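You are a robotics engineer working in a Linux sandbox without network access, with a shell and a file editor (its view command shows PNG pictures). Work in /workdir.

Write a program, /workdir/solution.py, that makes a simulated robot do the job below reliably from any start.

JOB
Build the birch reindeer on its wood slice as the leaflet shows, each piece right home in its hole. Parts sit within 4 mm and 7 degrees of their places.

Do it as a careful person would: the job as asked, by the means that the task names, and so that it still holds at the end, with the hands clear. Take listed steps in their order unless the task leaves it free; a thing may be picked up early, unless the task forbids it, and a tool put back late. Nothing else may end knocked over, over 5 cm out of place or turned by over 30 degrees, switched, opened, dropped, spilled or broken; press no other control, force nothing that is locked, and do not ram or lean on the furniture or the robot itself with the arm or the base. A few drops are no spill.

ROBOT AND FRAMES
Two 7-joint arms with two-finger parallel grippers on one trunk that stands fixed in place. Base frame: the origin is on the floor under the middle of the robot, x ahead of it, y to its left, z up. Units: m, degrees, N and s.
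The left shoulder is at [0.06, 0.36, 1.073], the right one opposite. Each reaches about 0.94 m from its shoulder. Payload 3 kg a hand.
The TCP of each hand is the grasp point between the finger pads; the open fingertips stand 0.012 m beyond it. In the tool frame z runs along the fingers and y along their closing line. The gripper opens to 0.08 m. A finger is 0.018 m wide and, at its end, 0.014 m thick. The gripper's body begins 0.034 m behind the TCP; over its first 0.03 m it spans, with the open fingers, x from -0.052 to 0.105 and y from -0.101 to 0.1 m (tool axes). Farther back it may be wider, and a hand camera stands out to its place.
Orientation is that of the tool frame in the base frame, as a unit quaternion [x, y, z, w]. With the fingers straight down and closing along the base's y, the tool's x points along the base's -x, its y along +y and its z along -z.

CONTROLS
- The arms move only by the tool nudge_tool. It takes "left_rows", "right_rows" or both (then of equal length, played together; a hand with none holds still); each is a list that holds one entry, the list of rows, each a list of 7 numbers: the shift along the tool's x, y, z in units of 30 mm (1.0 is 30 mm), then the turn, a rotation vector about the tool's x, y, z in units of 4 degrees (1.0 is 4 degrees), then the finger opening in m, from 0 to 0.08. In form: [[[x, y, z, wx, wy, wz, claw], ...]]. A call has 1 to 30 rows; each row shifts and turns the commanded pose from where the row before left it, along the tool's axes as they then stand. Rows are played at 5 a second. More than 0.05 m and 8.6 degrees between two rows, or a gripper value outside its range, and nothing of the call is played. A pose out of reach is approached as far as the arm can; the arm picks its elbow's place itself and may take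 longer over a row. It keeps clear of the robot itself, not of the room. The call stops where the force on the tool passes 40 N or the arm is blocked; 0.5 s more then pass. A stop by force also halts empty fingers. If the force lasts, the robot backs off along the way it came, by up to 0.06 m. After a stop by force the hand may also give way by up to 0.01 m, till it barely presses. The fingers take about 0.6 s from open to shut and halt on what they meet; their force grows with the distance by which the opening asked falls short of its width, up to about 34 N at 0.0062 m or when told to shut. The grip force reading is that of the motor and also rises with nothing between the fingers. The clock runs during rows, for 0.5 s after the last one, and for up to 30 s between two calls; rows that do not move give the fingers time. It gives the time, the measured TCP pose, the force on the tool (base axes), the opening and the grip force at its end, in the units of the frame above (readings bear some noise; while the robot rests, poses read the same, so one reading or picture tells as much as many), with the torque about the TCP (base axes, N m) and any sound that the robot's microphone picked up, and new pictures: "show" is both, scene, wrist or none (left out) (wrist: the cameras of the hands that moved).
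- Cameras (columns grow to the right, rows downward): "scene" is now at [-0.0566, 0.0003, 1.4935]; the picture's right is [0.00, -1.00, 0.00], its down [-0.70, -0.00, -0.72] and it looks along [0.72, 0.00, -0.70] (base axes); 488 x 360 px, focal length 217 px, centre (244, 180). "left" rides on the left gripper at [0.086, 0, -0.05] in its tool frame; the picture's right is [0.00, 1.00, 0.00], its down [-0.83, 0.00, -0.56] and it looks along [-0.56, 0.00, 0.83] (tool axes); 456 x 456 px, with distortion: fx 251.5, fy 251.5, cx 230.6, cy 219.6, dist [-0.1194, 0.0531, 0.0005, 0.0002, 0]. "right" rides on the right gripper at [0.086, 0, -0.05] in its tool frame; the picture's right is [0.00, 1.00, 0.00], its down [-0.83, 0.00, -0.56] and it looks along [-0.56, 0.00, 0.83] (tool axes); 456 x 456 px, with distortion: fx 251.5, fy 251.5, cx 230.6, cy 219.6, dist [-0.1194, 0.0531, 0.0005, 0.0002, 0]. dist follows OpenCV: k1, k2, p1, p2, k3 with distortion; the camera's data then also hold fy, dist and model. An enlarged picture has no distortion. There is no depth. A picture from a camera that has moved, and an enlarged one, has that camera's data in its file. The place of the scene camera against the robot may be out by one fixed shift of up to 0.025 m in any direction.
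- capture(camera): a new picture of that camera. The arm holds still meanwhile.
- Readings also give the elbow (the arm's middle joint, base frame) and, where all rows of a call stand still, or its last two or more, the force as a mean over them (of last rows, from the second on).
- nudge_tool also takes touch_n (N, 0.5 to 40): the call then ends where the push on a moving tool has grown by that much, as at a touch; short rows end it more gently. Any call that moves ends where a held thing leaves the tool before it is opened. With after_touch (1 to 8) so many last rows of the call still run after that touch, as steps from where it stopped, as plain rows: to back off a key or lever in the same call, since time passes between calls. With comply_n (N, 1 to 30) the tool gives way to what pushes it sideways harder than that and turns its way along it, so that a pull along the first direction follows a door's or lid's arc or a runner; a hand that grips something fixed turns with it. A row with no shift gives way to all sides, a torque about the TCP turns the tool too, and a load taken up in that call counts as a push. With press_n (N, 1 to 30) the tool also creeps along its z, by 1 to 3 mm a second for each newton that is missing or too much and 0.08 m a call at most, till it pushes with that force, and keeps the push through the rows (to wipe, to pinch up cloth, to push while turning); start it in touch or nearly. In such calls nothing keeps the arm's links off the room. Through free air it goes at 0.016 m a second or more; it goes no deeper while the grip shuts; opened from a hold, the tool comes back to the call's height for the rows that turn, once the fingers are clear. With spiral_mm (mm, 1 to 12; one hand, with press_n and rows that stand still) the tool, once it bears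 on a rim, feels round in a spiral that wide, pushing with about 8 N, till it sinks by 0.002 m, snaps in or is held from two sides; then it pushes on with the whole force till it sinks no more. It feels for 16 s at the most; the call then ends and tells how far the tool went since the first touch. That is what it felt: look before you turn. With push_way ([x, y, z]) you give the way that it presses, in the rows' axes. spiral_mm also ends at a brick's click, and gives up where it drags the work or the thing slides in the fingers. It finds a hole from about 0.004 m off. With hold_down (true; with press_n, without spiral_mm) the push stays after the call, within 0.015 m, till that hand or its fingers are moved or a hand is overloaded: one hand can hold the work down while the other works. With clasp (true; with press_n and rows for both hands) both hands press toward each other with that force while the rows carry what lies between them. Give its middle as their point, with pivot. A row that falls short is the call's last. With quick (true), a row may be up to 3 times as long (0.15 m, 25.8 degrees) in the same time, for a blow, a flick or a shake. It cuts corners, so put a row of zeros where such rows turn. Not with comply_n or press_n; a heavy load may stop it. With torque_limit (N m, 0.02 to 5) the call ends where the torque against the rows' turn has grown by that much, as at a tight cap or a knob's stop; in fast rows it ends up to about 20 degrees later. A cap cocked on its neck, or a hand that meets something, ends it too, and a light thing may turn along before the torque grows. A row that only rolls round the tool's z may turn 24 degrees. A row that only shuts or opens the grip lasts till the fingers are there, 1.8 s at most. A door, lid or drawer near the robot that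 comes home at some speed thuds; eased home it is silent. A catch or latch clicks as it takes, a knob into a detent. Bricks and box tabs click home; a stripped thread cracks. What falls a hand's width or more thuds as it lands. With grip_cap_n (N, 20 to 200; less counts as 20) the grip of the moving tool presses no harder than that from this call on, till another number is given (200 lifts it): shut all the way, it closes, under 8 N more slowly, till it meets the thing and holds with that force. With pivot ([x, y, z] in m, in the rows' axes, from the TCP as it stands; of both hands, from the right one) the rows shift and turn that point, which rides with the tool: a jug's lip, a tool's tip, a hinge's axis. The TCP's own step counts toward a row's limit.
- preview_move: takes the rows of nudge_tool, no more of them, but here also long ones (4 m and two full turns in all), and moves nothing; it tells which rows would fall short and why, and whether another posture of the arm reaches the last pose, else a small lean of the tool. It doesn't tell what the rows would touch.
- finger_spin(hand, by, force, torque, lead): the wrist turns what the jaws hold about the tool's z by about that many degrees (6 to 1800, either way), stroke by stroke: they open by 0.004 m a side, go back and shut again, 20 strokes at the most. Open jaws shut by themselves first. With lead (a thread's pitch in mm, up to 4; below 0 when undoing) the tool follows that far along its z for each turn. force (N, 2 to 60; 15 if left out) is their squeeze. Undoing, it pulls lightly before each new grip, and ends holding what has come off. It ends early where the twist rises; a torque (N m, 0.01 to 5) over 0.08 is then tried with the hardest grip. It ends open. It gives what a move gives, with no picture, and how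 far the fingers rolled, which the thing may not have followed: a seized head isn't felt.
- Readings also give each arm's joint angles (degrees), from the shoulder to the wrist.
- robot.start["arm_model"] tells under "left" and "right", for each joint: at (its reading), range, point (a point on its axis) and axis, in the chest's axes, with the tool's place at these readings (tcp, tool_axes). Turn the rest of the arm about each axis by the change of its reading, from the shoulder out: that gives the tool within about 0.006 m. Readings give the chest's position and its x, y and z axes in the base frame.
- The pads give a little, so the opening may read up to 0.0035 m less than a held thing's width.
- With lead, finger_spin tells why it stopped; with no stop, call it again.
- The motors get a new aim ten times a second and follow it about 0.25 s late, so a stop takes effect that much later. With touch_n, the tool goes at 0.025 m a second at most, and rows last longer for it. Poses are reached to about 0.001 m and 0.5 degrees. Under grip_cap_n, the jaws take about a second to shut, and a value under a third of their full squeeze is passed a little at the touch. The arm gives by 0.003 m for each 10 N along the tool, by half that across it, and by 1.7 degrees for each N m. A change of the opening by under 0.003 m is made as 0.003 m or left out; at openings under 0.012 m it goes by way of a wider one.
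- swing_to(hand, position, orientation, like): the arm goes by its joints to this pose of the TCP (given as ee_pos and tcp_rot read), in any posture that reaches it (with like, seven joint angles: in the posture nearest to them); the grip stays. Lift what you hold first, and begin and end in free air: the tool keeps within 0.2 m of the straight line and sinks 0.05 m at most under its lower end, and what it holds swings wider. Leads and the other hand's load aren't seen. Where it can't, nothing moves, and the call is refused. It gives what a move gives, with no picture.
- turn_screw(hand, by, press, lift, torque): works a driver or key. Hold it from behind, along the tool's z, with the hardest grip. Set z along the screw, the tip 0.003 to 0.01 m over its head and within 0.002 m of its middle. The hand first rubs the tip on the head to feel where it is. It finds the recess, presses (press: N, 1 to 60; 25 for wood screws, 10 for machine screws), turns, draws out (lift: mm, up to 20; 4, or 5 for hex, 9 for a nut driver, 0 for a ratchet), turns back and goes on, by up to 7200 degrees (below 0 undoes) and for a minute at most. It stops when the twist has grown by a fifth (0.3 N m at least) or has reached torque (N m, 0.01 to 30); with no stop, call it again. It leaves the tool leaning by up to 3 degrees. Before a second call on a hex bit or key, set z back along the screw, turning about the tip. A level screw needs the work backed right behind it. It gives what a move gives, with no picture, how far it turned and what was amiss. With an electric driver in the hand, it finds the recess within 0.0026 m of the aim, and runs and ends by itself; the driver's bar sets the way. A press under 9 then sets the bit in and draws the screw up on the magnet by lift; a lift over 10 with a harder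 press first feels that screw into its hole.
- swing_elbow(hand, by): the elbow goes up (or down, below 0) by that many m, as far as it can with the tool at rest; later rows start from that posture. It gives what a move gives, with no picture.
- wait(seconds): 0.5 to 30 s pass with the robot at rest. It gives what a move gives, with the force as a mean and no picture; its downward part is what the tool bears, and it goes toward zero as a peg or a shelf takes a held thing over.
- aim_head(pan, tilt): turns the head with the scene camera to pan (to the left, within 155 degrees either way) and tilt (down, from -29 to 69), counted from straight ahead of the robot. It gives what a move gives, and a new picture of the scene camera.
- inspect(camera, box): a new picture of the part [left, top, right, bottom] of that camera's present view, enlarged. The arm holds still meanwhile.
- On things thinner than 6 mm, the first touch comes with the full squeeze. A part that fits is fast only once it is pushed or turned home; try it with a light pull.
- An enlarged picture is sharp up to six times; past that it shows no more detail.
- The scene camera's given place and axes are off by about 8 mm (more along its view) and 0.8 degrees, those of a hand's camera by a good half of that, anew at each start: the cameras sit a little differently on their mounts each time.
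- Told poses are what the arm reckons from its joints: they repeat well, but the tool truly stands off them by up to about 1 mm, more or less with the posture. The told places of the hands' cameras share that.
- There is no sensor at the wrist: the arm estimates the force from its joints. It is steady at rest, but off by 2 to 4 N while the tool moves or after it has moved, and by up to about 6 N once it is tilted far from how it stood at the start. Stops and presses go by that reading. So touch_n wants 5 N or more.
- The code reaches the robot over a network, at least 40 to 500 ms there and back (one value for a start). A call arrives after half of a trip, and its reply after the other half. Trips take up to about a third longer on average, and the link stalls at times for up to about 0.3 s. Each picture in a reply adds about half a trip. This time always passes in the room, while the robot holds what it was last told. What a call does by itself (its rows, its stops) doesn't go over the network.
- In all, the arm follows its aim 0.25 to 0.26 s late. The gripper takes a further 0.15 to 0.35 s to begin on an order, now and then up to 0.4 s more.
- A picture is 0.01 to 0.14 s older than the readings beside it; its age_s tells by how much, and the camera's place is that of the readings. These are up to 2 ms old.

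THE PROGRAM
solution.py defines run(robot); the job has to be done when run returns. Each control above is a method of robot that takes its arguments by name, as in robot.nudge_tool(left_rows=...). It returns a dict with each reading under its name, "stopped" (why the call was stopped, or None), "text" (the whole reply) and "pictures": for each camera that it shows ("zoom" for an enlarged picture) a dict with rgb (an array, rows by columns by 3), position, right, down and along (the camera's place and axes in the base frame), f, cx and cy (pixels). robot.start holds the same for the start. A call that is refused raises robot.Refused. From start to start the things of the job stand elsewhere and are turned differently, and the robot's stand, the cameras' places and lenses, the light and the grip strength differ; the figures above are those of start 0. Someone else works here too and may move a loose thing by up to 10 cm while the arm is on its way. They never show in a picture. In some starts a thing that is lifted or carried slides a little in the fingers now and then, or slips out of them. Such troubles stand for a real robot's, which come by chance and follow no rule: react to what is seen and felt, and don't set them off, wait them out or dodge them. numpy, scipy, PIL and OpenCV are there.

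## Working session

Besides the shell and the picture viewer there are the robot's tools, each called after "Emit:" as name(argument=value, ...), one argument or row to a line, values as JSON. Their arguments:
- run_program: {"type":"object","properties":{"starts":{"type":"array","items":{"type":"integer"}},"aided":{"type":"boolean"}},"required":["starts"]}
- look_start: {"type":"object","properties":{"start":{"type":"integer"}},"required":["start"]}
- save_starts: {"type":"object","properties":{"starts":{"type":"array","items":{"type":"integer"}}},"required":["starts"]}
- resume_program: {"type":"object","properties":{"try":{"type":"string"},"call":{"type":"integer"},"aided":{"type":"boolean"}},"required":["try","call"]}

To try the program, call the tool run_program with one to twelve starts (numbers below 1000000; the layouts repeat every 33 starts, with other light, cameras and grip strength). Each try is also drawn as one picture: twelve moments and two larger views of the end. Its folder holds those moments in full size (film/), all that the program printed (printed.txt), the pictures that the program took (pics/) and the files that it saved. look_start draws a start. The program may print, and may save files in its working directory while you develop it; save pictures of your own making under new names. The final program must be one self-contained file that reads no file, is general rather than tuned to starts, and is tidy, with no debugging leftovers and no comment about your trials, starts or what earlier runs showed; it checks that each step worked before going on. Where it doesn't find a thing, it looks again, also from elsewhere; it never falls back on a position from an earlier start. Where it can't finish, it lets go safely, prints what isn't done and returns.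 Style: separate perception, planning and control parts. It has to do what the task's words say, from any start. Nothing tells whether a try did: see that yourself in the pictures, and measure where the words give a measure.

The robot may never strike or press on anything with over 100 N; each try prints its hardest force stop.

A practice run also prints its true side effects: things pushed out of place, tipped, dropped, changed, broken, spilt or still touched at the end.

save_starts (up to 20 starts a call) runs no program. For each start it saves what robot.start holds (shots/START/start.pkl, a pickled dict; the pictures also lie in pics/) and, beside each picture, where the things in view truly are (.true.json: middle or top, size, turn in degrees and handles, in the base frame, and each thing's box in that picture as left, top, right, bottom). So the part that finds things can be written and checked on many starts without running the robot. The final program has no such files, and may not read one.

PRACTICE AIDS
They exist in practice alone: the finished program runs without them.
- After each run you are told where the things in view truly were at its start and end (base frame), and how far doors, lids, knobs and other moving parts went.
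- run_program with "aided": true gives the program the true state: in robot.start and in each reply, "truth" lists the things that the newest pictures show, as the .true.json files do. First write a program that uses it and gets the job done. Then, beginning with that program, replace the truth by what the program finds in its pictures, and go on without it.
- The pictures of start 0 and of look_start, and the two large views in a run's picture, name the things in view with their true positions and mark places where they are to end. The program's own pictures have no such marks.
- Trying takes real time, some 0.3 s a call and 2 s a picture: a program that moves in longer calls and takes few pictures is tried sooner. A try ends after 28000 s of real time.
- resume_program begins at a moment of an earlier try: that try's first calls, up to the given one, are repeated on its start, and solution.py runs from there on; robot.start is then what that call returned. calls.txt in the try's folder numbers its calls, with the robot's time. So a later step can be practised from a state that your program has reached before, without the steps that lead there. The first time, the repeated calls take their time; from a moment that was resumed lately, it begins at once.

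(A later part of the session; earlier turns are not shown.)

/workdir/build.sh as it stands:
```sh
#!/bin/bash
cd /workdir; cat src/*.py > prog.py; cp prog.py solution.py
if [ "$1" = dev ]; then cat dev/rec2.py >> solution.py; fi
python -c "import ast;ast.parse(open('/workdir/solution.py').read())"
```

```bash
cd /workdir && sed -n 260,540p src/60_job.py; cat dev/drop.py; cat dev/rec2.py
```

```text
        if seen.samples < 25:
            return 0.0, 0.0
        if seen.support < 0.3:
            return None
        world.move_together(world.riding_on(part) if seat.kind is HEAD else [part], seen.pose)
        return (part.tip - place.tip) @ place.pose[:3, 2], heading(part.pose[:3, 0] @ place.pose[:3, :3]) * (not seat.kind.spins)

    def examine(self, hand, part, tool):
        """Measures a loose part from one side and from the tool pose at which the hand then waits."""
        world, kind, sides = self.world, part.kind, plan_side_looks(self.world, hand, tool)
        margin = (20 if kind in PINS else 14) * MM
        views = [self.rig.close_up(hand, part.points, margin) for _ in itertools.islice(self.visit(hand, sides), 1)]
        self.travel(hand, tool)
        views.append(self.rig.close_up(hand, part.points, margin))
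        finders = [EdgeFinder(view, world.blockers([part])) for view in views]
        seen = measure_loose(finders, part, world.table)
        if seen.support < LEAST_SUPPORT:
            world.refuted.append(part)
        latest = fit(finders[-1:], kind, seen.pose, seen.pose, STILL_LEEWAY)
        if seen.support < LEAST_SUPPORT or (latest.samples > 15 and latest.support < 0.35):
            raise Trouble(f"the {kind.name} is not where it was")
        part.pose = kind.tidied(seen.pose)

    # ---------- one step of the leaflet ----------

    def lay_out(self):
        """Decides which way the reindeer faces, and moves out what it would hem in."""
        world = self.world
        world.slice.pose, hemmed_in = plan_facing(world)
        for part, _ in itertools.product(hemmed_in, range(5)):
            if part in world.loose and np.isfinite((transfer := plan_rescue(world, part)).cost):
                self.fetch(part, transfer)

    def add(self, seat):
        if self.holder and self.holder.load.kind is not seat.kind:
            self.put_down(self.holder)
        for _ in range(6):
            if not self.holder:
                part, transfer = plan_fetch(self.world, seat)
                if not np.isfinite(transfer.cost):
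                    raise Trouble(f"no way was found to bring the {seat.kind.name} to its place" if part
                                  else f"no {seat.kind.name} is to be seen")
                self.fetch(part, transfer)
        if not self.holder:
            raise Trouble(f"the {seat.kind.name} could not be taken up")
        self.put_in(self.holder, seat)
        print(f"The {seat.kind.name} is in.")

    def fetch(self, part, transfer):
        """Takes up a part. Ends with empty hands if it lies otherwise than thought, or has to be moved first."""
        world, rig = self.world, self.rig
        hand, planned = transfer.hand, part.pose
        self.park(world.other(hand))
        rig.set_fingers(hand, transfer.grip.opening)
        with self.trying(transfer.tool):
            self.examine(hand, part, transfer.tool @ shift(z=-APPROACH))
            tool = part.kind.aligned(part.pose, planned) @ inverse(planned) @ transfer.tool
            if gap(tool, transfer.tool)[0] > 6 * MM or gap(tool, transfer.tool)[1] > 6:
                return
            if transfer.push is not None:
                self.push_along(hand, part, tool, transfer.push)
                return
            self.take(hand, tool, transfer.grip)
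        world.loose.remove(part)
        hand.load, hand.origin = centred(part.at(inverse(hand.tool)), transfer.grip), part
        rig.push(hand, 30 * MM * Z, 6 * MM)
        for grip in transfer.passes:
            self.pass_on(self.holder, grip)
        if transfer.stopover is not None:
            self.put_down(hand, transfer.stopover)

    def push_along(self, hand, part, tool, offset):
        """Sets the fingers behind a part and slides it over the table."""
        try:
            self.rig.home_in(hand, tool, tool[:3, 3], tool[:3, 2], (8 * MM,), touch_n=12)
            self.rig.glide(hand, moved(self.rig.aim[hand], offset + PUSH_GAP * unit(offset)), 4 * MM, touch_n=15)
            part.pose = moved(part.pose, offset)
        finally:
            self.rig.push(hand, -PUSH_GAP * unit(offset), 4 * MM)
            self.let_go(hand, self.rig.claw[hand])

    def put_down(self, hand, pose=None):
        """Sets what a hand holds on the table, or back into its block."""
        world, rig = self.world, self.rig
        part = Thing(hand.load.kind, plan_put_down(world, hand) if pose is None else pose)
        stand, = plan_stands(space_of(world, hand), hand, part, [hand.grip])
        if stand.tool is None:
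            raise Trouble(f"the {part.kind.name} cannot be put down as it is held")
        part, drop = hand.load.at(stand.tool), (19 if part.kind in (LEG, ANTLER) and abs(part.pose[2, 2]) > 0.9 else 3) * MM
        self.travel(hand, moved(stand.tool, (drop + 20 * MM) * Z))
        with contextlib.suppress(Trouble):
            self.weigh_up(hand, [rig.close_up(hand, hand.held.points, 10 * MM)])
        rig.home_in(hand, moved(part.pose @ inverse(hand.load.pose), drop * Z), part.tip + drop * Z, -Z, (6 * MM, 3 * MM))
        with contextlib.suppress(Trouble):
            rig.glide(hand, moved(rig.aim[hand], -drop * Z), 1.3 * MM, touch_n=8)
        world.loose.append(part)
        self.let_go(hand, hand.grip.opening if hand.load else FULLY_OPEN)

    def pass_on(self, giver, grip):
        """Has the other hand take a part over by a given grip."""
        world, taker = self.world, self.world.other(giver)
        self.park(taker)
        self.travel(giver, plan_meeting(world, giver, grip))
        self.rig.set_fingers(taker, grip.opening)
        self.travel(taker, giver.held.pose @ grip.pose @ shift(z=-APPROACH))
        self.weigh_up(giver, [self.rig.close_up(giver, giver.held.points, 10 * MM)])
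        finder = EdgeFinder(self.rig.close_up(taker, giver.held.points, 10 * MM), world.blockers())
        seen = measure([finder], giver.load.kind, giver.held.pose, PASSING_LEEWAY.about(giver.tool))
        if seen.support < 0.35:
            raise Trouble(f"the {taker.name} camera does not show the {giver.load.kind.name} in the other hand")
        self.take(taker, seen.pose @ grip.pose, grip)
        taker.load, taker.origin = centred(Thing(giver.load.kind, inverse(taker.tool) @ seen.pose), grip), giver.origin
        self.let_go(giver, giver.grip.opening)
        self.park(giver)

    def weigh_up(self, hand, views):
        """Measures how a part sits in the fingers."""
        finders, kind = [EdgeFinder(view, self.world.blockers()) for view in views], hand.load.kind
        seen = measure(finders, kind, hand.held.pose, hand.load_leeway)
        if seen.support < 0.6:
            swung = (hand.tool @ turn(Y, angle) @ hand.load.pose for angle in (0, 15, -15, 30, -30, 45, -45))
            slid = max((measure(finders, kind, pose, SLID_LEEWAY.about(hand.tool)) for pose in swung), key=lambda s: s.evidence)
            seen = slid if slid.support > seen.support + 0.05 and slid.evidence > seen.evidence else seen
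        if seen.support < 0.35:
            raise Trouble(f"the pictures do not show how the {kind.name} sits in the fingers")
        hand.load = Thing(kind, inverse(hand.tool) @ seen.pose)

    def line_up(self, hand, seat, witness, error=None):
        """Measures a seat and the part for it in the same pictures. Gives the error of the witness's arm, which
        is found with them unless it is known."""
        world, guides = self.world, self.world.guides(seat)
        guide, mouth = joined(guides), world.place_of(seat).mouth
        points = np.concatenate([guide.points[np.linalg.norm(guide.points - mouth, axis=1) < 55 * MM], hand.held.points])
        blockers, mouth = world.blockers(guides) + hand.held.solids, apply(inverse(guide.pose), mouth)
        leeway = WOBBLE_LEEWAY.about(guide.pose) if seat.parent is HEAD else GUIDE_LEEWAY
        own, *others = [self.rig.close_up(h, points, 8 * MM) for h in (hand, witness) if h]
        views = [own] + [view.shifted(error) for view in others if error is not None]
        seen = measure([EdgeFinder(view, blockers) for view in views], guide.kind, guide.pose, leeway)
        if seen.support < LEAST_SUPPORT:
            raise Trouble(f"the {guide.kind.name} is not where it was")
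        world.move_together(world.riding_on(guides[0]), seen.pose)
        for other in others[len(views) - 1:]:
            also = measure([EdgeFinder(other, blockers)], guide.kind, seen.pose, replace(leeway, shifts=ARMS_LEEWAY.shifts))
            if also.support > LEAST_SUPPORT:
                error = apply(seen.pose, mouth) - apply(also.pose, mouth)
                self.weigh_up(hand, [own, other.shifted(error)])
                subjects = (Thing(guide.kind, seen.pose), leeway, blockers), (hand.held, hand.load_leeway, world.blockers())
                (guide_pose, load_pose), error = fit_together(own, other, error, subjects)
                world.move_together(world.riding_on(guides[0]), guide_pose)
                hand.load.pose = inverse(hand.tool) @ load_pose
                views.append(other.shifted(error))
        self.weigh_up(hand, views)
        return error

    def put_in(self, hand, seat):
        """Brings a held part before its hole, lines it up by sight, slides it home and lets go."""
        world = self.world
        for _ in range(6):
            place = world.place_of(seat)
            stand, = plan_stands(Space(world), hand, place, [hand.grip], True)
            if not np.isfinite(stand.cost):
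                raise Trouble(f"the {seat.kind.name} cannot be put in as it is held")
            turned = frame((inverse(place.pose) @ stand.tool @ hand.load.pose)[:3, :3])
            self.park(world.other(hand))
            with self.trying(stand.tool):
                self.travel(hand, plan_peek(world, hand, seat, moved(stand.tool, (seat.kind.entry + GATE) * place.pose[:3, 2])))
            witness = next(self.visit(world.other(hand), plan_witness(world, hand, world.guides(seat))[:12]), None)
            error = self.line_up(hand, seat, witness)
            home = world.place_of(seat).pose @ turned @ inverse(hand.load.pose)
            if gap(home, stand.tool)[0] < 7 * MM and gap(home, stand.tool)[1] < 5:
                if self.slide_in(hand, seat, home, witness, error):
                    break
        else:
            raise Trouble(f"the {seat.kind.name} does not go into its hole")
        world.built[seat] = part = world.settled_in(seat)
        self.let_go(hand, hand.grip.opening)
        views = [self.rig.close_up(hand, part.points, 10 * MM)]
        views += [] if error is None else [self.rig.close_up(witness, part.points, 10 * MM).shifted(error)]
        fault = self.check(seat, views)
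        if fault is None:
            del world.built[seat]
            raise Trouble(f"the {seat.kind.name} is not in its hole")
        self.mend({seat: fault}, 6)

    def slide_in(self, hand, seat, home, witness, error):
        """Slides a part into its hole in short stages; backs out and gives False if it does not enter."""
        rig, place = self.rig, self.world.place_of(seat)
        out, entry = place.pose[:3, 2], seat.kind.entry
        gate = moved(home, (entry + GATE) * out)
        over = moved(gate, max(8 * MM, (hand.tool[:3, 3] - gate[:3, 3]) @ out) * out)
        rig.play(hand, line(rig.aim[hand], over, 8 * MM, 2.0))
        for _ in range(3 if seat.snug else 1):
            if rig.home_in(hand, gate, place.mouth, -out, np.array((7, 4.5, 3, 1.5) if seat.snug else (5, 2)) * MM) < 0.65 * MM:
                break
        aim, depth = rig.aim[hand], -GATE
        stages = np.linspace(4.5 * MM, entry - SHORT_OF_HOME * out[2], int(entry / (6 * MM)) + 1)
        try:
            for count, stage in enumerate(stages):
                rig.glide(hand, moved(aim, -(GATE + stage) * out), 1.3 * MM)
                if seat.snug and count < 2:
                    depth = 0.0
                    if not self.has_entered(hand, seat, witness, error, stage / 2):
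                        break
                depth = entry - (hand.tool[:3, 3] - home[:3, 3]) @ out
                if stage - depth > 2 * MM:
                    break
        except Trouble:
            if not hand.load:
                raise
        if depth < 5 * MM:
            rig.glide(hand, over, 2.5 * MM)
            return False
        rig.push(hand, max(0.0, (hand.tool[:3, 3] - rig.aim[hand][:3, 3]) @ out - 0.5 * MM) * out, 2 * MM)
        return True

    def has_entered(self, hand, seat, witness, error, depth):
        """Whether pictures show the part's plug so deep in the hole, rather than pushing the work away or giving way."""
        self.line_up(hand, seat, witness, error)
        place = self.world.place_of(seat)
        offset = (hand.held.tip - place.mouth) @ place.pose[:3, :3]
        return np.hypot(offset[0], offset[1]) < 1 * MM + depth / 2 and offset[2] < -depth

    def mend(self, faults, twist_allowed):
        """Corrects the first part that is not right home or not straight, and gives its seat if there is one."""
        for seat, (proud, twist) in faults.items():
            if proud > 2.5 * MM or (seat.kind is HEAD and abs(twist) > twist_allowed):
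                self.correct(seat, proud, twist)
                return seat
        return None

    def correct(self, seat, proud, twist):
        """Takes hold of a part in its hole, if a free hand can reach it, to turn it straight and push it home."""
        world, part = self.world, self.world.built[seat]
        space, grips = Space(world, [part]), usable_grips(seat.kind)
        _, hand, grip, tool = min(((stand.cost + grip.cost, hand, grip, stand.tool) for hand in world.hands if not hand.load
                                   for grip, stand in zip(grips, plan_stands(space, hand, part, grips))), key=lambda o: o[0])
        if tool is None:
            return
        self.park(world.other(hand))
        self.rig.set_fingers(hand, grip.opening)
        self.travel(hand, tool @ shift(z=-APPROACH))
        finder = EdgeFinder(self.rig.close_up(hand, part.points, 10 * MM), world.blockers([part]))
        seen = Thing(seat.kind, measure([finder], seat.kind, part.pose, ARMS_LEEWAY).pose)
        self.take(hand, seen.pose @ inverse(part.pose) @ tool, grip)
        axis = frame(seen.pose[:3, :3], seen.tip)
        change = axis @ shift(z=-max(0.0, proud - SHORT_OF_HOME)) @ turn(Z, -twist) @ inverse(axis)
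        try:
            self.rig.play(hand, line(self.rig.aim[hand], change @ self.rig.aim[hand], 0.7 * MM, 0.7), rest=2)
            world.move_together(world.riding_on(part), change @ part.pose)
        finally:
            self.let_go(hand, grip.opening)

    def approve(self):
        """Looks the finished reindeer over, and mends what is not right home or not straight."""
        world = self.world
        for attempt in range(4):
            hand = sorted(world.hands, key=lambda h: np.linalg.norm(h.arm.shoulder - world.slice.position))[attempt % 2]
            self.park(world.other(hand))
            self.rig.set_fingers(hand, FULLY_OPEN)
            faults = self.review(hand)
            if self.open_seats:
                raise Trouble("a part has come off again")
            wrong = self.mend(faults, 2)
            if not wrong:
                self.approved = True
                return
        raise Trouble(f"the {wrong.kind.name} does not stay right in its place")


def run(robot):
    builder = Builder(robot)
    try:
        builder.work()
    finally:
        builder.wind_up()

# ---- practice drops: the fingers open once per kind, while the hand rises after a pick ----
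DROPS = {}
_follow = Rig.follow
def follow(rig, hand, route):
    if hand.load and DROPS.get(hand.load.kind.name, 0) > 0 and sys._getframe(2).f_code.co_name == 'put_in':
        DROPS[hand.load.kind.name] -= 1
        rng = np.random.default_rng(int(REC.t)); load, hand.load = hand.load, None
        rig.push(hand, rng.uniform(0.04, 0.09) * Z, 0.02)
        rig.claw[hand] = hand.opening + 0.008; rig.push(hand, 0.03 * Z + rng.normal(size=3) * (0.008, 0.008, 0), 0.008)
        hand.load = load; log('PRACTICE DROP', load.kind.name); rig.claw[hand] = 0.0; rig.play(hand, [rig.aim[hand]], rest=5)
        return
    _follow(rig, hand, route)
Rig.follow = follow


# ---- development only ----
import pickle, time, traceback, sys
np.set_printoptions(precision=2, suppress=True, linewidth=200)
class Rec:
    def __init__(s, robot):
        s._r = robot; s.start = robot.start; s.Refused = robot.Refused; s.calls = [('start', {}, s._slim(robot.start))]; s.t = 0; s.pics = 0; s.truth = []
    def _slim(s, r):
        o = {k: v for k, v in r.items() if k not in ('pictures',)}
        o['pictures'] = {c: {**{k: v for k, v in p.items() if k != 'rgb'}, 'png': cv2.imencode('.jpg', p['rgb'][..., ::-1], [cv2.IMWRITE_JPEG_QUALITY, 97, cv2.IMWRITE_JPEG_SAMPLING_FACTOR, cv2.IMWRITE_JPEG_SAMPLING_FACTOR_444])[1]} for c, p in (r.get('pictures') or {}).items()}
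        return o
    def __getattr__(s, n):
        f = getattr(s._r, n)
        def g(**kw):
            r = f(**kw); s.calls.append((n, kw, s._slim(r))); s.t = r.get('t', s.t); s.pics += n == 'inspect'
            if r.get('truth'): s.truth = r['truth']
            extra = [l for l in r['text'].split('\n') if any(w in l for w in ('stopped', 'sound', 'heard', 'reach', 'thud', 'click', 'block', 'clear of'))]
            if extra: log('   !!', len(s.calls) - 1, [l[:200] for l in extra])
            return r
        return g
REC = None; LOG = []; MEAS = []
def log(*a): LOG.append(f'{REC.t:6.1f} ' + ' '.join(str(x) for x in a))
_print = print
def print(*a): log('>>', *a); _print(f'[{REC.t:.0f}]', *a)
def _wrap(owner, name, fmt):
    f = owner[name] if isinstance(owner, dict) else getattr(owner, name)
    def g(*a, **k):
        t0 = time.process_time(); r = f(*a, **k); m = fmt(r, *a, **k)
        if m: log(name, m, f'({time.process_time() - t0:.1f}s)' if time.process_time() - t0 > 1.5 else '')
        return r
    owner.__setitem__(name, g) if isinstance(owner, dict) else setattr(owner, name, g)
def _lw(l): return next((n[:-7] for n, v in globals().items() if n.endswith('_LEEWAY') and v.shifts == l.shifts and v.turns == l.turns), '?')
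QUIET = [0]
def _m(r, finders, kind, guess, leeway):
    if sys._getframe(2).f_code.co_name in ('measure_turned', '<listcomp>') and sys._getframe(2).f_locals.get('seen') is not None and r.support < sys._getframe(2).f_locals['seen'].support + 0.05 and 'axis' in sys._getframe(2).f_locals: return
    d = np.r_[(r.pose[:3, 3] - guess[:3, 3]) @ leeway.axes / MM, np.degrees(Rotation.from_matrix(r.pose[:3, :3] @ guess[:3, :3].T).as_rotvec()) @ leeway.axes]
    MEAS.append(dict(t=REC.t, name=kind.name, lw=_lw(leeway), guess=guess, pose=r.pose, support=r.support, axes=leeway.axes, kind=kind.name if kind in KINDS else [kind.solids, kind.edges, kind.rounded] and None,
                     views=[dict(pic=f.view.pic if hasattr(f.view, 'pic') else PICS.get(id(f.view.image)), tool=f.view.tool, mount=f.view.mount, dots=f.view.project(f.visible_edge(kind, r.pose)[:, 0])[0].astype('f4'),
                                 blockers=[(b.low, b.high, b.pose, b.round_axes, b.radius) for b in f.blockers] if kind in KINDS else None) for f in finders]))
    return f'#{len(MEAS) - 1} {kind.name} {_lw(leeway)} x{len(finders)} sup {r.support:.2f} n{r.samples} d {d[:3].round(1)} {d[3:].round(1)}'
PICS = {}; KEEP = []
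def _p(r, *a): PICS[id(r.image)] = len(REC.calls) - 1
G = globals()
_wrap(G, 'measure', _m); _wrap(Rig, 'picture', _p)
_wrap(G, 'calibrate', lambda r, *a: f'{(difference(CAMERA_MOUNT, r[0]) * np.r_[[1e3] * 3, [57.3] * 3])} slice {r[1][:3, 3] * 1e3} {heading(r[1][:3, 0]):.1f} rms {r[2] * 1e3:.2f}')
def _tr(t): return 'NONE' if not np.isfinite(t.cost) else f"{t.hand.name} {t.cost:.1f} tilt {angle_between(t.tool[:3, 2], -Z):.0f} grip {t.grip.pose[:3, 3] * 1e3} " + 'P' * len(t.passes) + ('SR'[t.grip.rough] if t.stopover is not None else '') + ('' if t.push is None else f' push {t.push * 1e3}')
_wrap(G, 'plan_fetch', lambda r, w, seat: f'{seat.kind.name} {_tr(r[1])}')
_wrap(G, 'plan_facing', lambda r, w: f'{heading(r[0][:3, 0]):.0f} {[t.kind.name for t in r[1]]}')
_wrap(G, 'plan_rescue', lambda r, w, part: f'{part.kind.name} {_tr(r)}')
_wrap(Builder, 'line_up', lambda r, b, h, seat, w, *a: 'NO WITNESS' if w is None or r is None else f'eye-tip {(((w.tool @ CAMERA_MOUNT)[:3, 3] - h.held.tip) * 1e3).round()} arm err {(r * 1e3).round(1)} load {difference(h.load.pose, np.eye(4))[:3] * 1e3}')
_wrap(G, 'plan_peek', lambda r, w, h, seat, gate: f'{(r - gate)[:3, 3] * 1e3} tilt {angle_between(r[:3, 2], -Z):.0f}')
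_wrap(G, 'plan_review', lambda r, w, h: f'{[((t @ CAMERA_MOUNT)[:3, 3] - w.slice.position).round(2) for t in r]}')
_wrap(Survey, 'find', lambda r, s, *a: ' '.join(f'{t.kind.name}{(t.position * 1e3).round().astype(int)}{heading(t.pose[:3, 0]):.0f}' + ('' if t.pose[2, 2] > 0.99 else '!') for t in r))
GOAL = [None, None]
def _s(r, rig, hand, goal, point, *a, **k): GOAL[:] = goal, point; return f'miss {(apply(hand.tool @ inverse(goal), point) - point) * 1e3} {gap(goal, hand.tool)[1]:.2f}'
_wrap(Rig, 'home_in', _s)
def _g(r, rig, hand, goal, stride, *a, **k):
    if stride < 1.4 * MM: return f'at {((apply(hand.tool @ inverse(GOAL[0]), GOAL[1]) - GOAL[1]) * 1e3).round(1)} lag {((hand.tool - rig.aim[hand])[:3, 3] * 1e3).round(1)} F {REC.calls[-1][2][hand.name + "_ft_force"]} w {hand.opening * 1e3:.1f}'
_wrap(Rig, 'glide', _g)
_wrap(Builder, 'take', lambda r, b, hand, *a: f'width {hand.opening * 1e3:.1f}')
_wrap(Builder, 'check', lambda r, b, seat, v: f'{seat.kind.name} ' + ('GONE' if r is None else f'proud {r[0] * 1e3:.1f} twist {r[1]:.1f}'))
_wrap(Builder, 'slide_in', lambda r, *a: str(r))
_wrap(Builder, 'has_entered', lambda r, b, hand, seat, *a: f'{r} {(hand.held.tip - b.world.place_of(seat).mouth) @ b.world.place_of(seat).pose[:3, :3] * 1e3}')
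WORLDS = []
def _w(r, b, *a):
    w = b.world; WORLDS.append(dict(t=REC.t, table=w.table, clutter=w.clutter.astype('f4'), things=[(t.kind.name, t.pose) for t in w.things()], mounts=[h.mount for h in w.hands]))
_wrap(Builder, 'find_parts', _w)
STATES = []
def _t(t): return t and (t.kind.name, t.pose)
def snapshot(b, why):
    w = b.world
    STATES.append(dict(why=why, t=REC.t, call=len(REC.calls) - 1, table=w.table, extent=w.extent, slice=_t(w.slice), built={SEATS.index(s): _t(t) for s, t in w.built.items()}, loose=[_t(t) for t in w.loose], clutter=w.clutter, foreign=w.foreign, refuted=[_t(t) for t in w.refuted], shunned=list(w.shunned),
                       hands=[dict(tool=h.tool, joints=h.joints, opening=h.opening, mount=h.mount, load=_t(h.load), origin=_t(h.origin), aim=b.rig.aim[h], claw=b.rig.claw[h]) for h in w.hands]))
def restore(b, s):
    K = {k.name: k for k in KINDS}; T = lambda t: t and Thing(K[t[0]], t[1]); w = b.world
    w.table, w.slice, w.built, w.loose, w.clutter, w.foreign = s['table'], T(s['slice']), {SEATS[i]: T(t) for i, t in s['built'].items()}, [T(t) for t in s['loose']], s['clutter'], s['foreign']
    for h, d in zip(w.hands, s['hands']):
        h.tool, h.joints, h.opening, h.mount, h.load, h.origin, b.rig.aim[h], b.rig.claw[h] = d['tool'], d['joints'], d['opening'], d['mount'], T(d['load']), T(d['origin']), d['aim'], d['claw']
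    f = np.concatenate([t.points[:, :2] for t in w.things()]); w.extent = s.get('extent', np.array([f.min(0), f.max(0)]))
    b.prepared = True; w.refuted = [T(t) for t in s.get('refuted', [])]; w.shunned = s.get('shunned', [])
def _before(name):
    f = getattr(Builder, name)
    def g(b, *a):
        why = name + ''.join(' ' + x.kind.name for x in a if isinstance(x, Seat)); snapshot(b, why); log(f'-- S{len(STATES) - 1} call {len(REC.calls) - 1}', why); return f(b, *a)
    setattr(Builder, name, g)
for _n in ('add', 'lay_out', 'put_in', 'approve', 'take_stock', 'pass_on', 'put_down', 'correct'): _before(_n)
RESUME = None
_init = Builder.__init__
def _i(b, robot):
    if RESUME: robot.start = {**RESUME[0], **{k: v for k, v in robot.start.items() if k != 'pictures'}}
    _init(b, robot)
    if RESUME: restore(b, RESUME[1])
Builder.__init__ = _i
_run = run
def run(robot):
    global REC
    REC = Rec(robot); t0 = time.time()
    try: _run(REC)
    except Exception: print(traceback.format_exc()[-1500:])
    finally:
        _print(f'real {time.time() - t0:.0f}s cpu {time.process_time():.0f}s calls {len(REC.calls)} pics {REC.pics}')
        open('log.txt', 'w').write('\n'.join(LOG)); pickle.dump(REC.calls, open('calls.pkl', 'wb')); pickle.dump((MEAS, WORLDS), open('meas.pkl', 'wb')); pickle.dump(STATES, open('states.pkl', 'wb'))
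```

```bash
cd /workdir && ./build.sh dev && sed -n 310,365p src/40_planning.py
```

```text
    kind, arm, space = part.kind, hand.arm, space.around(part.position)
    way = part.pose[:3, 2] if seated else Z
    pose, ample = (moved(part.pose, SHORT_OF_HOME * way), 5 * MM) if seated else (part.pose, 14 * MM)
    tools = np.array([pose @ kind.symmetries @ grip.pose for grip in grips]).reshape(-1, 4, 4)
    q, strain = np.zeros((len(tools), 7)), np.where(tools[:, 2, 2] < 0.2, 0.0, np.inf)
    lift = shift(*way * (kind.entry + 20 * MM))
    for step, poses in enumerate((tools, tools @ shift(z=-APPROACH), lift @ tools)):
        open_ = np.isfinite(strain)
        q[open_], more = arm.solve(poses[open_], q[open_] if step else None)
        strain[open_] = np.maximum(strain[open_], more + 0.4 * (1 + poses[open_, 2, 2]))
        spines = spines if step else arm.spines(q)
    for failed in space.shunned:
        strain += 2 * (np.abs((tools - failed)[:, :3] * (1, 1, 1, 10)).max((1, 2)) < 0.15)
    stands = []
    for grip, members in zip(grips, np.arange(len(tools)).reshape(-1, len(kind.symmetries))):
        best = Stand(np.inf)
        for k in members[np.argsort(strain[members])]:
            if strain[k] >= best.cost - 0.05:
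                break
            cost, worst = strain[k], np.array([ample, ample])
            for offset in (0 * Z, -0.015 * tools[k, :3, 2], -0.04 * tools[k, :3, 2], 0.015 * way, lift[:3, 3]):
                if cost < best.cost:
                    room = space.room(gripper_hulls(grip.opening), moved(tools[k], offset), spines[k] + offset, ample)
                    worst = np.minimum(worst, room)
                    cost = strain[k] + tightness(worst[0], 6 * MM) + tightness(worst[1], ample)
            if cost < best.cost:
                best = Stand(cost, tools[k])
        stands.append(best)
    return stands


def costs(stands):
    return np.array([stand.cost for stand in stands])


@dataclass
class Transfer:
    """How a part gets into the hand that will put it in: by passing it on, or by way of a stop on the table."""
    cost: float
    hand: Hand = None
    grip: Grip = None
    tool: np.ndarray = None
    passes: list = field(default_factory=list)      # the grips of the hands that take it over, in turn
    stopover: np.ndarray = None
    push: np.ndarray = None                         # if set, the part is not taken up but pushed by this offset


def plan_transfer(world, part, place):
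    """The cheapest way to bring a loose part to its place."""
    kind, space = part.kind, Space(world, [part])
    grips = usable_grips(kind)
    dislike = np.array([grip.cost for grip in grips])
    picks = {hand: plan_stands(space, hand, part, grips) for hand in world.hands}
    puts = {hand: costs(plan_stands(space, hand, place, grips, True)) for hand in world.hands}

    def cheapest(onward):
```

Emit:
run_program(
  starts=[101,102,105,106,107,115],
)

```text
start 101: the program ran to its end; ended at 1800 s after 865 calls; force stops 0; side effects: none; picture: runs/031_start101/film.png
truly, at the start (base frame, m): small birch slice middle [0.725, 0.08, 0.752], turned -90.0 degrees; thin birch leg middle [0.669, 0.431, 0.788], turned -81.0 degrees; thin birch leg middle [0.728, 0.44, 0.788], turned -81.0 degrees; thin birch leg middle [0.677, 0.377, 0.788], turned -81.0 degrees; thin birch leg middle [0.736, 0.386, 0.788], turned -81.0 degrees; reindeer body middle [0.581, -0.133, 0.761], turned 92.0 degrees; thick birch neck middle [0.74, 0.235, 0.77], turned 94.0 degrees; red collar ring middle [0.597, 0.127, 0.747], turned 61.0 degrees; reindeer head middle [0.639, 0.226, 0.757], turned -36.0 degrees; brown antler middle [0.728, -0.19, 0.781], turned -5.0 degrees; brown antler middle [0.731, -0.145, 0.781], turned -5.0 degrees; red nose middle [0.645, -0.166, 0.758], turned -175.0 degrees; white pompom tail middle [0.749, 0.188, 0.76], turned 8.0 degrees; boxwood pick middle [0.618, 0.51, 0.773], turned -90.0 degrees; boxwood pick middle [0.696, 0.51, 0.773], turned -90.0 degrees; leg block middle [0.707, 0.381, 0.75], turned -81.0 degrees
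truly, at the end (base frame, m): small birch slice middle [0.725, 0.08, 0.752], turned -90.0 degrees; thin birch leg middle [0.736, 0.122, 0.792], turned -153.0 degrees; thin birch leg middle [0.714, 0.123, 0.792], turned -175.0 degrees; thin birch leg middle [0.736, 0.038, 0.792], turned -130.0 degrees; thin birch leg middle [0.714, 0.038, 0.792], turned -69.0 degrees; reindeer body middle [0.725, 0.08, 0.844], turned 90.0 degrees; thick birch neck middle [0.726, 0.036, 0.878], turned 81.0 degrees; red collar ring middle [0.597, 0.127, 0.747], turned 61.0 degrees; reindeer head middle [0.639, 0.226, 0.757], turned -36.0 degrees; brown antler middle [0.728, -0.19, 0.781], turned -5.0 degrees; brown antler middle [0.731, -0.145, 0.781], turned -5.0 degrees; red nose middle [0.645, -0.166, 0.758], turned -175.0 degrees; white pompom tail middle [0.82, 0.172, 0.76], turned 151.0 degrees; boxwood pick middle [0.618, 0.51, 0.773], turned -90.0 degrees; brass candle cup middle [0.597, 0.585, 0.756], turned -90.0 degrees; boxwood pick middle [0.696, 0.51, 0.773], turned -90.0 degrees
[282] The leg is in.
[351] The leg is in.
[419] The leg is in.
[483] The leg is in.
[547] The body is in.
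[611] The neck is in.
[632] Setback: the tail is not where it was.
[719] Setback: no way was found to bring the tail to its place.
[833] Setback: no way was found to bring the tail to its place.
[928] Setback: no way was found to bring the tail to its place.
[1036] Setback: no way was found to bring the tail to its place.
[1138] Setback: no way was found to bring the tail to its place.
[1245] Setback: no way was found to bring the tail to its place.
[1346] Setback: no way was found to bring the tail to its place.
[1459] Setback: no way was found to bring the tail to its place.
[1561] Setback: no way was found to bring the tail to its place.
[1674] Setback: no way was found to bring the tail to its place.
[1775] Setback: no way was found to bring the tail to its place.
[1800] Not done: tail, collar, head, antler, antler, nose
real 1295s cpu 300s calls 863 pics 192

start 102: the program ran to its end; ended at 1062 s after 682 calls; force stops 0; side effects: none; picture: runs/031_start102/film.png
truly, at the start (base frame, m): small birch slice middle [0.724, 0.123, 0.752], turned 175.0 degrees; thin birch leg middle [0.718, 0.448, 0.788], turned -110.0 degrees; thin birch leg middle [0.774, 0.428, 0.788], turned -110.0 degrees; thin birch leg middle [0.699, 0.397, 0.788], turned -110.0 degrees; thin birch leg middle [0.755, 0.376, 0.788], turned -110.0 degrees; reindeer body middle [0.592, -0.093, 0.761], turned 90.0 degrees; thick birch neck middle [0.761, 0.305, 0.77], turned 51.0 degrees; red collar ring middle [0.58, 0.215, 0.747], turned -157.0 degrees; reindeer head middle [0.579, 0.035, 0.757], turned -90.0 degrees; brown antler middle [0.728, -0.199, 0.781], turned 7.0 degrees; brown antler middle [0.722, -0.154, 0.781], turned 7.0 degrees; red nose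 middle [0.832, -0.038, 0.758], turned 24.0 degrees; white pompom tail middle [0.579, -0.22, 0.76], turned -166.0 degrees; antler block middle [0.701, -0.13, 0.75], turned 7.0 degrees; boxwood pick middle [0.618, 0.51, 0.773], turned -90.0 degrees; leg block middle [0.727, 0.386, 0.75], turned -110.0 degrees
truly, at the end (base frame, m): small birch slice middle [0.724, 0.123, 0.752], turned 175.0 degrees; thin birch leg middle [0.767, 0.131, 0.792], turned 67.0 degrees; thin birch leg middle [0.765, 0.108, 0.792], turned 155.0 degrees; thin birch leg middle [0.683, 0.137, 0.792], turned 116.0 degrees; thin birch leg middle [0.681, 0.115, 0.792], turned -131.0 degrees; reindeer body middle [0.724, 0.123, 0.844], turned -4.0 degrees; thick birch neck middle [0.679, 0.127, 0.878], turned 40.0 degrees; red collar ring middle [0.68, 0.127, 0.873], turned -175.0 degrees; reindeer head middle [0.662, 0.13, 0.909], turned -4.0 degrees; brown antler middle [0.67, 0.156, 0.946], turned 85.0 degrees; brown antler middle [0.665, 0.105, 0.948], turned -95.0 degrees; red nose middle [0.625, 0.133, 0.899], turned -92.0 degrees; white pompom tail middle [0.778, 0.119, 0.868], turned -140.0 degrees; boxwood pick middle [0.618, 0.51, 0.773], turned -90.0 degrees; brass candle cup middle [0.597, 0.585, 0.756], turned -90.0 degrees; boxwood pick middle [0.696, 0.51, 0.773], turned -90.0 degrees
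[242] The leg is in.
[354] The leg is in.
[411] The leg is in.
[470] The leg is in.
[534] The body is in.
[592] The neck is in.
[661] The tail is in.
[724] The collar is in.
[780] The head is in.
[842] The antler is in.
[913] The antler is in.
[1021] The nose is in.
[1062] The reindeer is built, and every piece was seen in its place.
real 924s cpu 105s calls 676 pics 118

start 105: the program ran to its end; ended at 1101 s after 732 calls; force stops 0; side effects: rd nose is still touched; picture: runs/031_start105/film.png
truly, at the start (base frame, m): small birch slice middle [0.733, -0.031, 0.752], turned -89.0 degrees; thin birch leg middle [0.648, 0.323, 0.788], turned -79.0 degrees; thin birch leg middle [0.707, 0.334, 0.788], turned -79.0 degrees; thin birch leg middle [0.658, 0.269, 0.788], turned -79.0 degrees; thin birch leg middle [0.717, 0.28, 0.788], turned -79.0 degrees; reindeer body middle [0.631, -0.248, 0.761], turned -91.0 degrees; thick birch neck middle [0.695, 0.158, 0.77], turned 117.0 degrees; red collar ring middle [0.889, 0.266, 0.747], turned -4.0 degrees; reindeer head middle [0.839, 0.142, 0.757], turned 27.0 degrees; brown antler middle [0.764, -0.295, 0.781], turned -11.0 degrees; brown antler middle [0.772, -0.251, 0.781], turned -11.0 degrees; red nose middle [0.873, -0.139, 0.758], turned 12.0 degrees; white pompom tail middle [0.621, -0.082, 0.76], turned -13.0 degrees; leg block middle [0.687, 0.274, 0.75], turned -79.0 degrees; boxwood pick middle [0.668, 0.41, 0.773], turned -90.0 degrees; antler block middle [0.76, -0.221, 0.75], turned -11.0 degrees
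truly, at the end (base frame, m): small birch slice middle [0.732, -0.031, 0.752], turned -88.0 degrees; thin birch leg middle [0.742, 0.011, 0.792], turned -5.0 degrees; thin birch leg middle [0.72, 0.01, 0.792], turned -109.0 degrees; thin birch leg middle [0.744, -0.073, 0.792], turned 71.0 degrees; thin birch leg middle [0.722, -0.074, 0.792], turned 56.0 degrees; reindeer body middle [0.733, -0.032, 0.844], turned -88.0 degrees; thick birch neck middle [0.731, 0.014, 0.878], turned 137.0 degrees; red collar ring middle [0.731, 0.013, 0.873], turned 23.0 degrees; reindeer head middle [0.731, 0.031, 0.909], turned -88.0 degrees; brown antler middle [0.705, 0.024, 0.947], turned -178.0 degrees; brown antler middle [0.757, 0.026, 0.947], turned 2.0 degrees; red nose middle [0.596, 0.048, 0.967], turned -56.0 degrees; white pompom tail middle [0.734, -0.086, 0.868], turned 17.0 degrees; leg block middle [0.687, 0.274, 0.75], turned -79.0 degrees; antler block middle [0.759, -0.222, 0.75], turned -11.0 degrees; boxwood pick middle [0.668, 0.41, 0.773], turned -90.0 degrees
[234] The leg is in.
[289] The leg is in.
[349] The leg is in.
[409] The leg is in.
[462] The body is in.
[516] The neck is in.
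[579] The tail is in.
[646] The collar is in.
[705] The head is in.
[770] The antler is in.
[842] The antler is in.
[1085] Setback: the nose does not go into its hole.
[1092] Setback: the slice and what stands on it are not to be seen where they were.
[1101] Setback: the slice and what stands on it are not to be seen where they were.
[1101] Setback: there is no free way for the right hand.
[1101] Setback: there is no free way for the right hand.
[1101] Setback: there is no free way for the right hand.
[1101] Setback: there is no free way for the right hand.
[1101] Setback: there is no free way for the right hand.
[1101] Setback: there is no free way for the right hand.
[1101] Setback: there is no free way for the right hand.
[1101] Setback: there is no free way for the right hand.
[1101] Setback: there is no free way for the right hand.
[1101] Not done: clearing the left hand, as there is no place to put the nose down.
[1101] Not done: clearing the right hand, as there is no free way for the right hand.
[1101] Not done: nose
real 977s cpu 132s calls 733 pics 127

start 106: the program ran to its end; ended at 996 s after 664 calls; force stops 0; side effects: none; picture: runs/031_start106/film.png
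truly, at the start (base frame, m): small birch slice middle [0.788, 0.04, 0.752], turned 81.0 degrees; thin birch leg middle [0.679, 0.378, 0.788], turned -95.0 degrees; thin birch leg middle [0.739, 0.372, 0.788], turned -95.0 degrees; thin birch leg middle [0.674, 0.323, 0.788], turned -95.0 degrees; thin birch leg middle [0.734, 0.317, 0.788], turned -95.0 degrees; reindeer body middle [0.657, -0.17, 0.761], turned -81.0 degrees; thick birch neck middle [0.879, 0.16, 0.77], turned 180.0 degrees; red collar ring middle [0.665, 0.104, 0.747], turned -105.0 degrees; reindeer head middle [0.64, 0.033, 0.757], turned -22.0 degrees; brown antler middle [0.758, -0.242, 0.781], turned 0.0 degrees; brown antler middle [0.758, -0.197, 0.781], turned 0.0 degrees; red nose middle [0.898, -0.242, 0.758], turned -56.0 degrees; white pompom tail middle [0.685, -0.273, 0.76], turned -66.0 degrees; antler block middle [0.74, -0.17, 0.75], turned 0.0 degrees; leg block middle [0.704, 0.32, 0.75], turned -95.0 degrees; boxwood pick middle [0.668, 0.46, 0.773], turned -90.0 degrees
truly, at the end (base frame, m): small birch slice middle [0.788, 0.04, 0.752], turned 81.0 degrees; thin birch leg middle [0.77, 0.0, 0.792], turned 74.0 degrees; thin birch leg middle [0.805, 0.079, 0.792], turned 74.0 degrees; thin birch leg middle [0.791, -0.003, 0.792], turned 29.0 degrees; thin birch leg middle [0.783, 0.083, 0.792], turned 65.0 degrees; reindeer body middle [0.788, 0.04, 0.844], turned 81.0 degrees; thick birch neck middle [0.78, -0.004, 0.878], turned -8.0 degrees; red collar ring middle [0.78, -0.004, 0.873], turned -114.0 degrees; reindeer head middle [0.778, -0.02, 0.91], turned 82.0 degrees; brown antler middle [0.754, -0.007, 0.948], turned 172.0 degrees; brown antler middle [0.805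, -0.014, 0.947], turned -8.0 degrees; red nose middle [0.772, -0.058, 0.903], turned 165.0 degrees; white pompom tail middle [0.797, 0.093, 0.868], turned -105.0 degrees; boxwood pick middle [0.668, 0.46, 0.773], turned -90.0 degrees; brass candle cup middle [0.647, 0.535, 0.756], turned -90.0 degrees; brass candle cup middle [0.647, 0.605, 0.756], turned -90.0 degrees
[275] The leg is in.
[331] The leg is in.
[393] The leg is in.
[448] The leg is in.
[543] The body is in.
[597] The neck is in.
[668] The tail is in.
[726] The collar is in.
[780] The head is in.
[841] The antler is in.
[909] The antler is in.
[969] The nose is in.
[996] The reindeer is built, and every piece was seen in its place.
real 884s cpu 119s calls 665 pics 119

start 107: the program ran to its end; ended at 1127 s after 721 calls; force stops 0; side effects: none; picture: runs/031_start107/film.png
truly, at the start (base frame, m): small birch slice middle [0.762, -0.025, 0.752], turned 83.0 degrees; thin birch leg middle [0.642, 0.303, 0.788], turned -68.0 degrees; thin birch leg middle [0.697, 0.325, 0.788], turned -68.0 degrees; thin birch leg middle [0.662, 0.252, 0.788], turned -68.0 degrees; thin birch leg middle [0.718, 0.274, 0.788], turned -68.0 degrees; reindeer body middle [0.592, -0.195, 0.761], turned 117.0 degrees; thick birch neck middle [0.738, 0.089, 0.77], turned 7.0 degrees; red collar ring middle [0.788, 0.107, 0.747], turned -41.0 degrees; reindeer head middle [0.597, 0.086, 0.757], turned 83.0 degrees; brown antler middle [0.731, -0.315, 0.781], turned -3.0 degrees; brown antler middle [0.733, -0.27, 0.781], turned -3.0 degrees; red nose middle [0.691, 0.095, 0.758], turned -137.0 degrees; white pompom tail middle [0.795, -0.162, 0.76], turned -58.0 degrees; leg block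 middle [0.69, 0.263, 0.75], turned -68.0 degrees; antler block middle [0.717, -0.242, 0.75], turned -3.0 degrees; boxwood pick middle [0.618, 0.41, 0.773], turned -90.0 degrees
truly, at the end (base frame, m): small birch slice middle [0.761, -0.024, 0.752], turned 82.0 degrees; thin birch leg middle [0.778, 0.016, 0.792], turned 79.0 degrees; thin birch leg middle [0.756, 0.018, 0.792], turned 97.0 degrees; thin birch leg middle [0.767, -0.068, 0.792], turned 76.0 degrees; thin birch leg middle [0.745, -0.065, 0.792], turned 77.0 degrees; reindeer body middle [0.762, -0.025, 0.844], turned 82.0 degrees; thick birch neck middle [0.755, -0.069, 0.878], turned 87.0 degrees; red collar ring middle [0.756, -0.07, 0.873], turned -15.0 degrees; reindeer head middle [0.753, -0.085, 0.91], turned 82.0 degrees; brown antler middle [0.728, -0.072, 0.947], turned 171.0 degrees; brown antler middle [0.779, -0.08, 0.948], turned -8.0 degrees; red nose middle [0.747, -0.122, 0.902], turned -38.0 degrees; white pompom tail middle [0.769, 0.029, 0.868], turned -125.0 degrees; boxwood pick middle [0.618, 0.41, 0.773], turned -90.0 degrees; brass candle cup middle [0.597, 0.485, 0.756], turned -90.0 degrees; brass candle cup middle [0.597, 0.555, 0.756], turned -90.0 degrees
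[234] The leg is in.
[295] The leg is in.
[382] The leg is in.
[492] The leg is in.
[592] The body is in.
[651] The neck is in.
[713] The tail is in.
[777] The collar is in.
[834] The head is in.
[894] The antler is in.
[894] Setback: no way was found to bring the antler to its place.
[1030] The antler is in.
[1094] The nose is in.
[1127] The reindeer is built, and every piece was seen in its place.
real 974s cpu 119s calls 722 pics 134

start 115: the program ran to its end; ended at 1792 s after 1099 calls; force stops 0; side effects: none; picture: runs/031_start115/film.png
truly, at the start (base frame, m): small birch slice middle [0.806, 0.137, 0.752], turned 83.0 degrees; thin birch leg middle [0.638, 0.469, 0.788], turned -88.0 degrees; thin birch leg middle [0.698, 0.47, 0.788], turned -88.0 degrees; thin birch leg middle [0.64, 0.414, 0.788], turned -88.0 degrees; thin birch leg middle [0.7, 0.415, 0.788], turned -88.0 degrees; reindeer body middle [0.852, -0.081, 0.761], turned 104.0 degrees; thick birch neck middle [0.691, 0.07, 0.77], turned 123.0 degrees; red collar ring middle [0.643, 0.029, 0.747], turned -68.0 degrees; reindeer head middle [0.822, 0.303, 0.757], turned 61.0 degrees; brown antler middle [0.772, -0.126, 0.781], turned 7.0 degrees; brown antler middle [0.767, -0.081, 0.781], turned 7.0 degrees; red nose middle [0.704, 0.257, 0.758], turned 130.0 degrees; white pompom tail middle [0.676, 0.134, 0.76], turned 164.0 degrees; leg block middle [0.67, 0.415, 0.75], turned -88.0 degrees; boxwood pick middle [0.668, 0.56, 0.773], turned -90.0 degrees; boxwood pick middle [0.746, 0.56, 0.773], turned -90.0 degrees
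truly, at the end (base frame, m): small birch slice middle [0.806, 0.137, 0.752], turned 84.0 degrees; thin birch leg middle [0.8, 0.18, 0.792], turned 55.0 degrees; thin birch leg middle [0.822, 0.177, 0.792], turned -142.0 degrees; thin birch leg middle [0.791, 0.096, 0.792], turned 86.0 degrees; thin birch leg middle [0.813, 0.094, 0.792], turned 85.0 degrees; reindeer body middle [0.806, 0.137, 0.844], turned 83.0 degrees; thick birch neck middle [0.801, 0.092, 0.878], turned 113.0 degrees; red collar ring middle [0.8, 0.093, 0.873], turned 165.0 degrees; reindeer head middle [0.798, 0.077, 0.91], turned 83.0 degrees; brown antler middle [0.741, -0.159, 0.742], turned 41.0 degrees; brown antler middle [0.824, 0.084, 0.948], turned -6.0 degrees; red nose middle [0.704, 0.257, 0.758], turned 130.0 degrees; white pompom tail middle [0.812, 0.191, 0.868], turned 172.0 degrees; boxwood pick middle [0.668, 0.56, 0.773], turned -90.0 degrees; leg block middle [0.67, 0.415, 0.75], turned -89.0 degrees; brass candle cup middle [0.647, 0.635, 0.756], turned -90.0 degrees
[315] The leg is in.
[370] The leg is in.
[402] Setback: the leg is no longer in the left hand.
[537] The leg is in.
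[593] The leg is in.
[644] The body is in.
[699] The neck is in.
[755] The tail is in.
[820] The collar is in.
[875] The head is in.
[875] Setback: no way was found to bring the antler to its place.
[1027] The antler is in.
[1080] Setback: the right hand was stopped: stopped in row 5 (right hand): the force on the tool changed by as much as was asked (hand on the other arm); the commanded pose now lies on the row's line, as far along as the tool got.
[1088] Setback: the left hand cannot reach where it has to go.
[1088] Setback: the left hand cannot reach where it has to go.
[1098] Setback: a move of the left hand was refused: it found no way there; nothing moved.
[1189] Setback: no way was found to bring the antler to its place.
[1268] Setback: no way was found to bring the antler to its place.
[1355] Setback: no way was found to bring the antler to its place.
[1434] Setback: no way was found to bring the antler to its place.
[1521] Setback: no way was found to bring the antler to its place.
[1598] Setback: no way was found to bring the antler to its place.
[1702] Setback: no way was found to bring the antler to its place.
[1779] Setback: no way was found to bring the antler to its place.
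[1792] Not done: antler, nose
real 1374s cpu 228s calls 1097 pics 224
```

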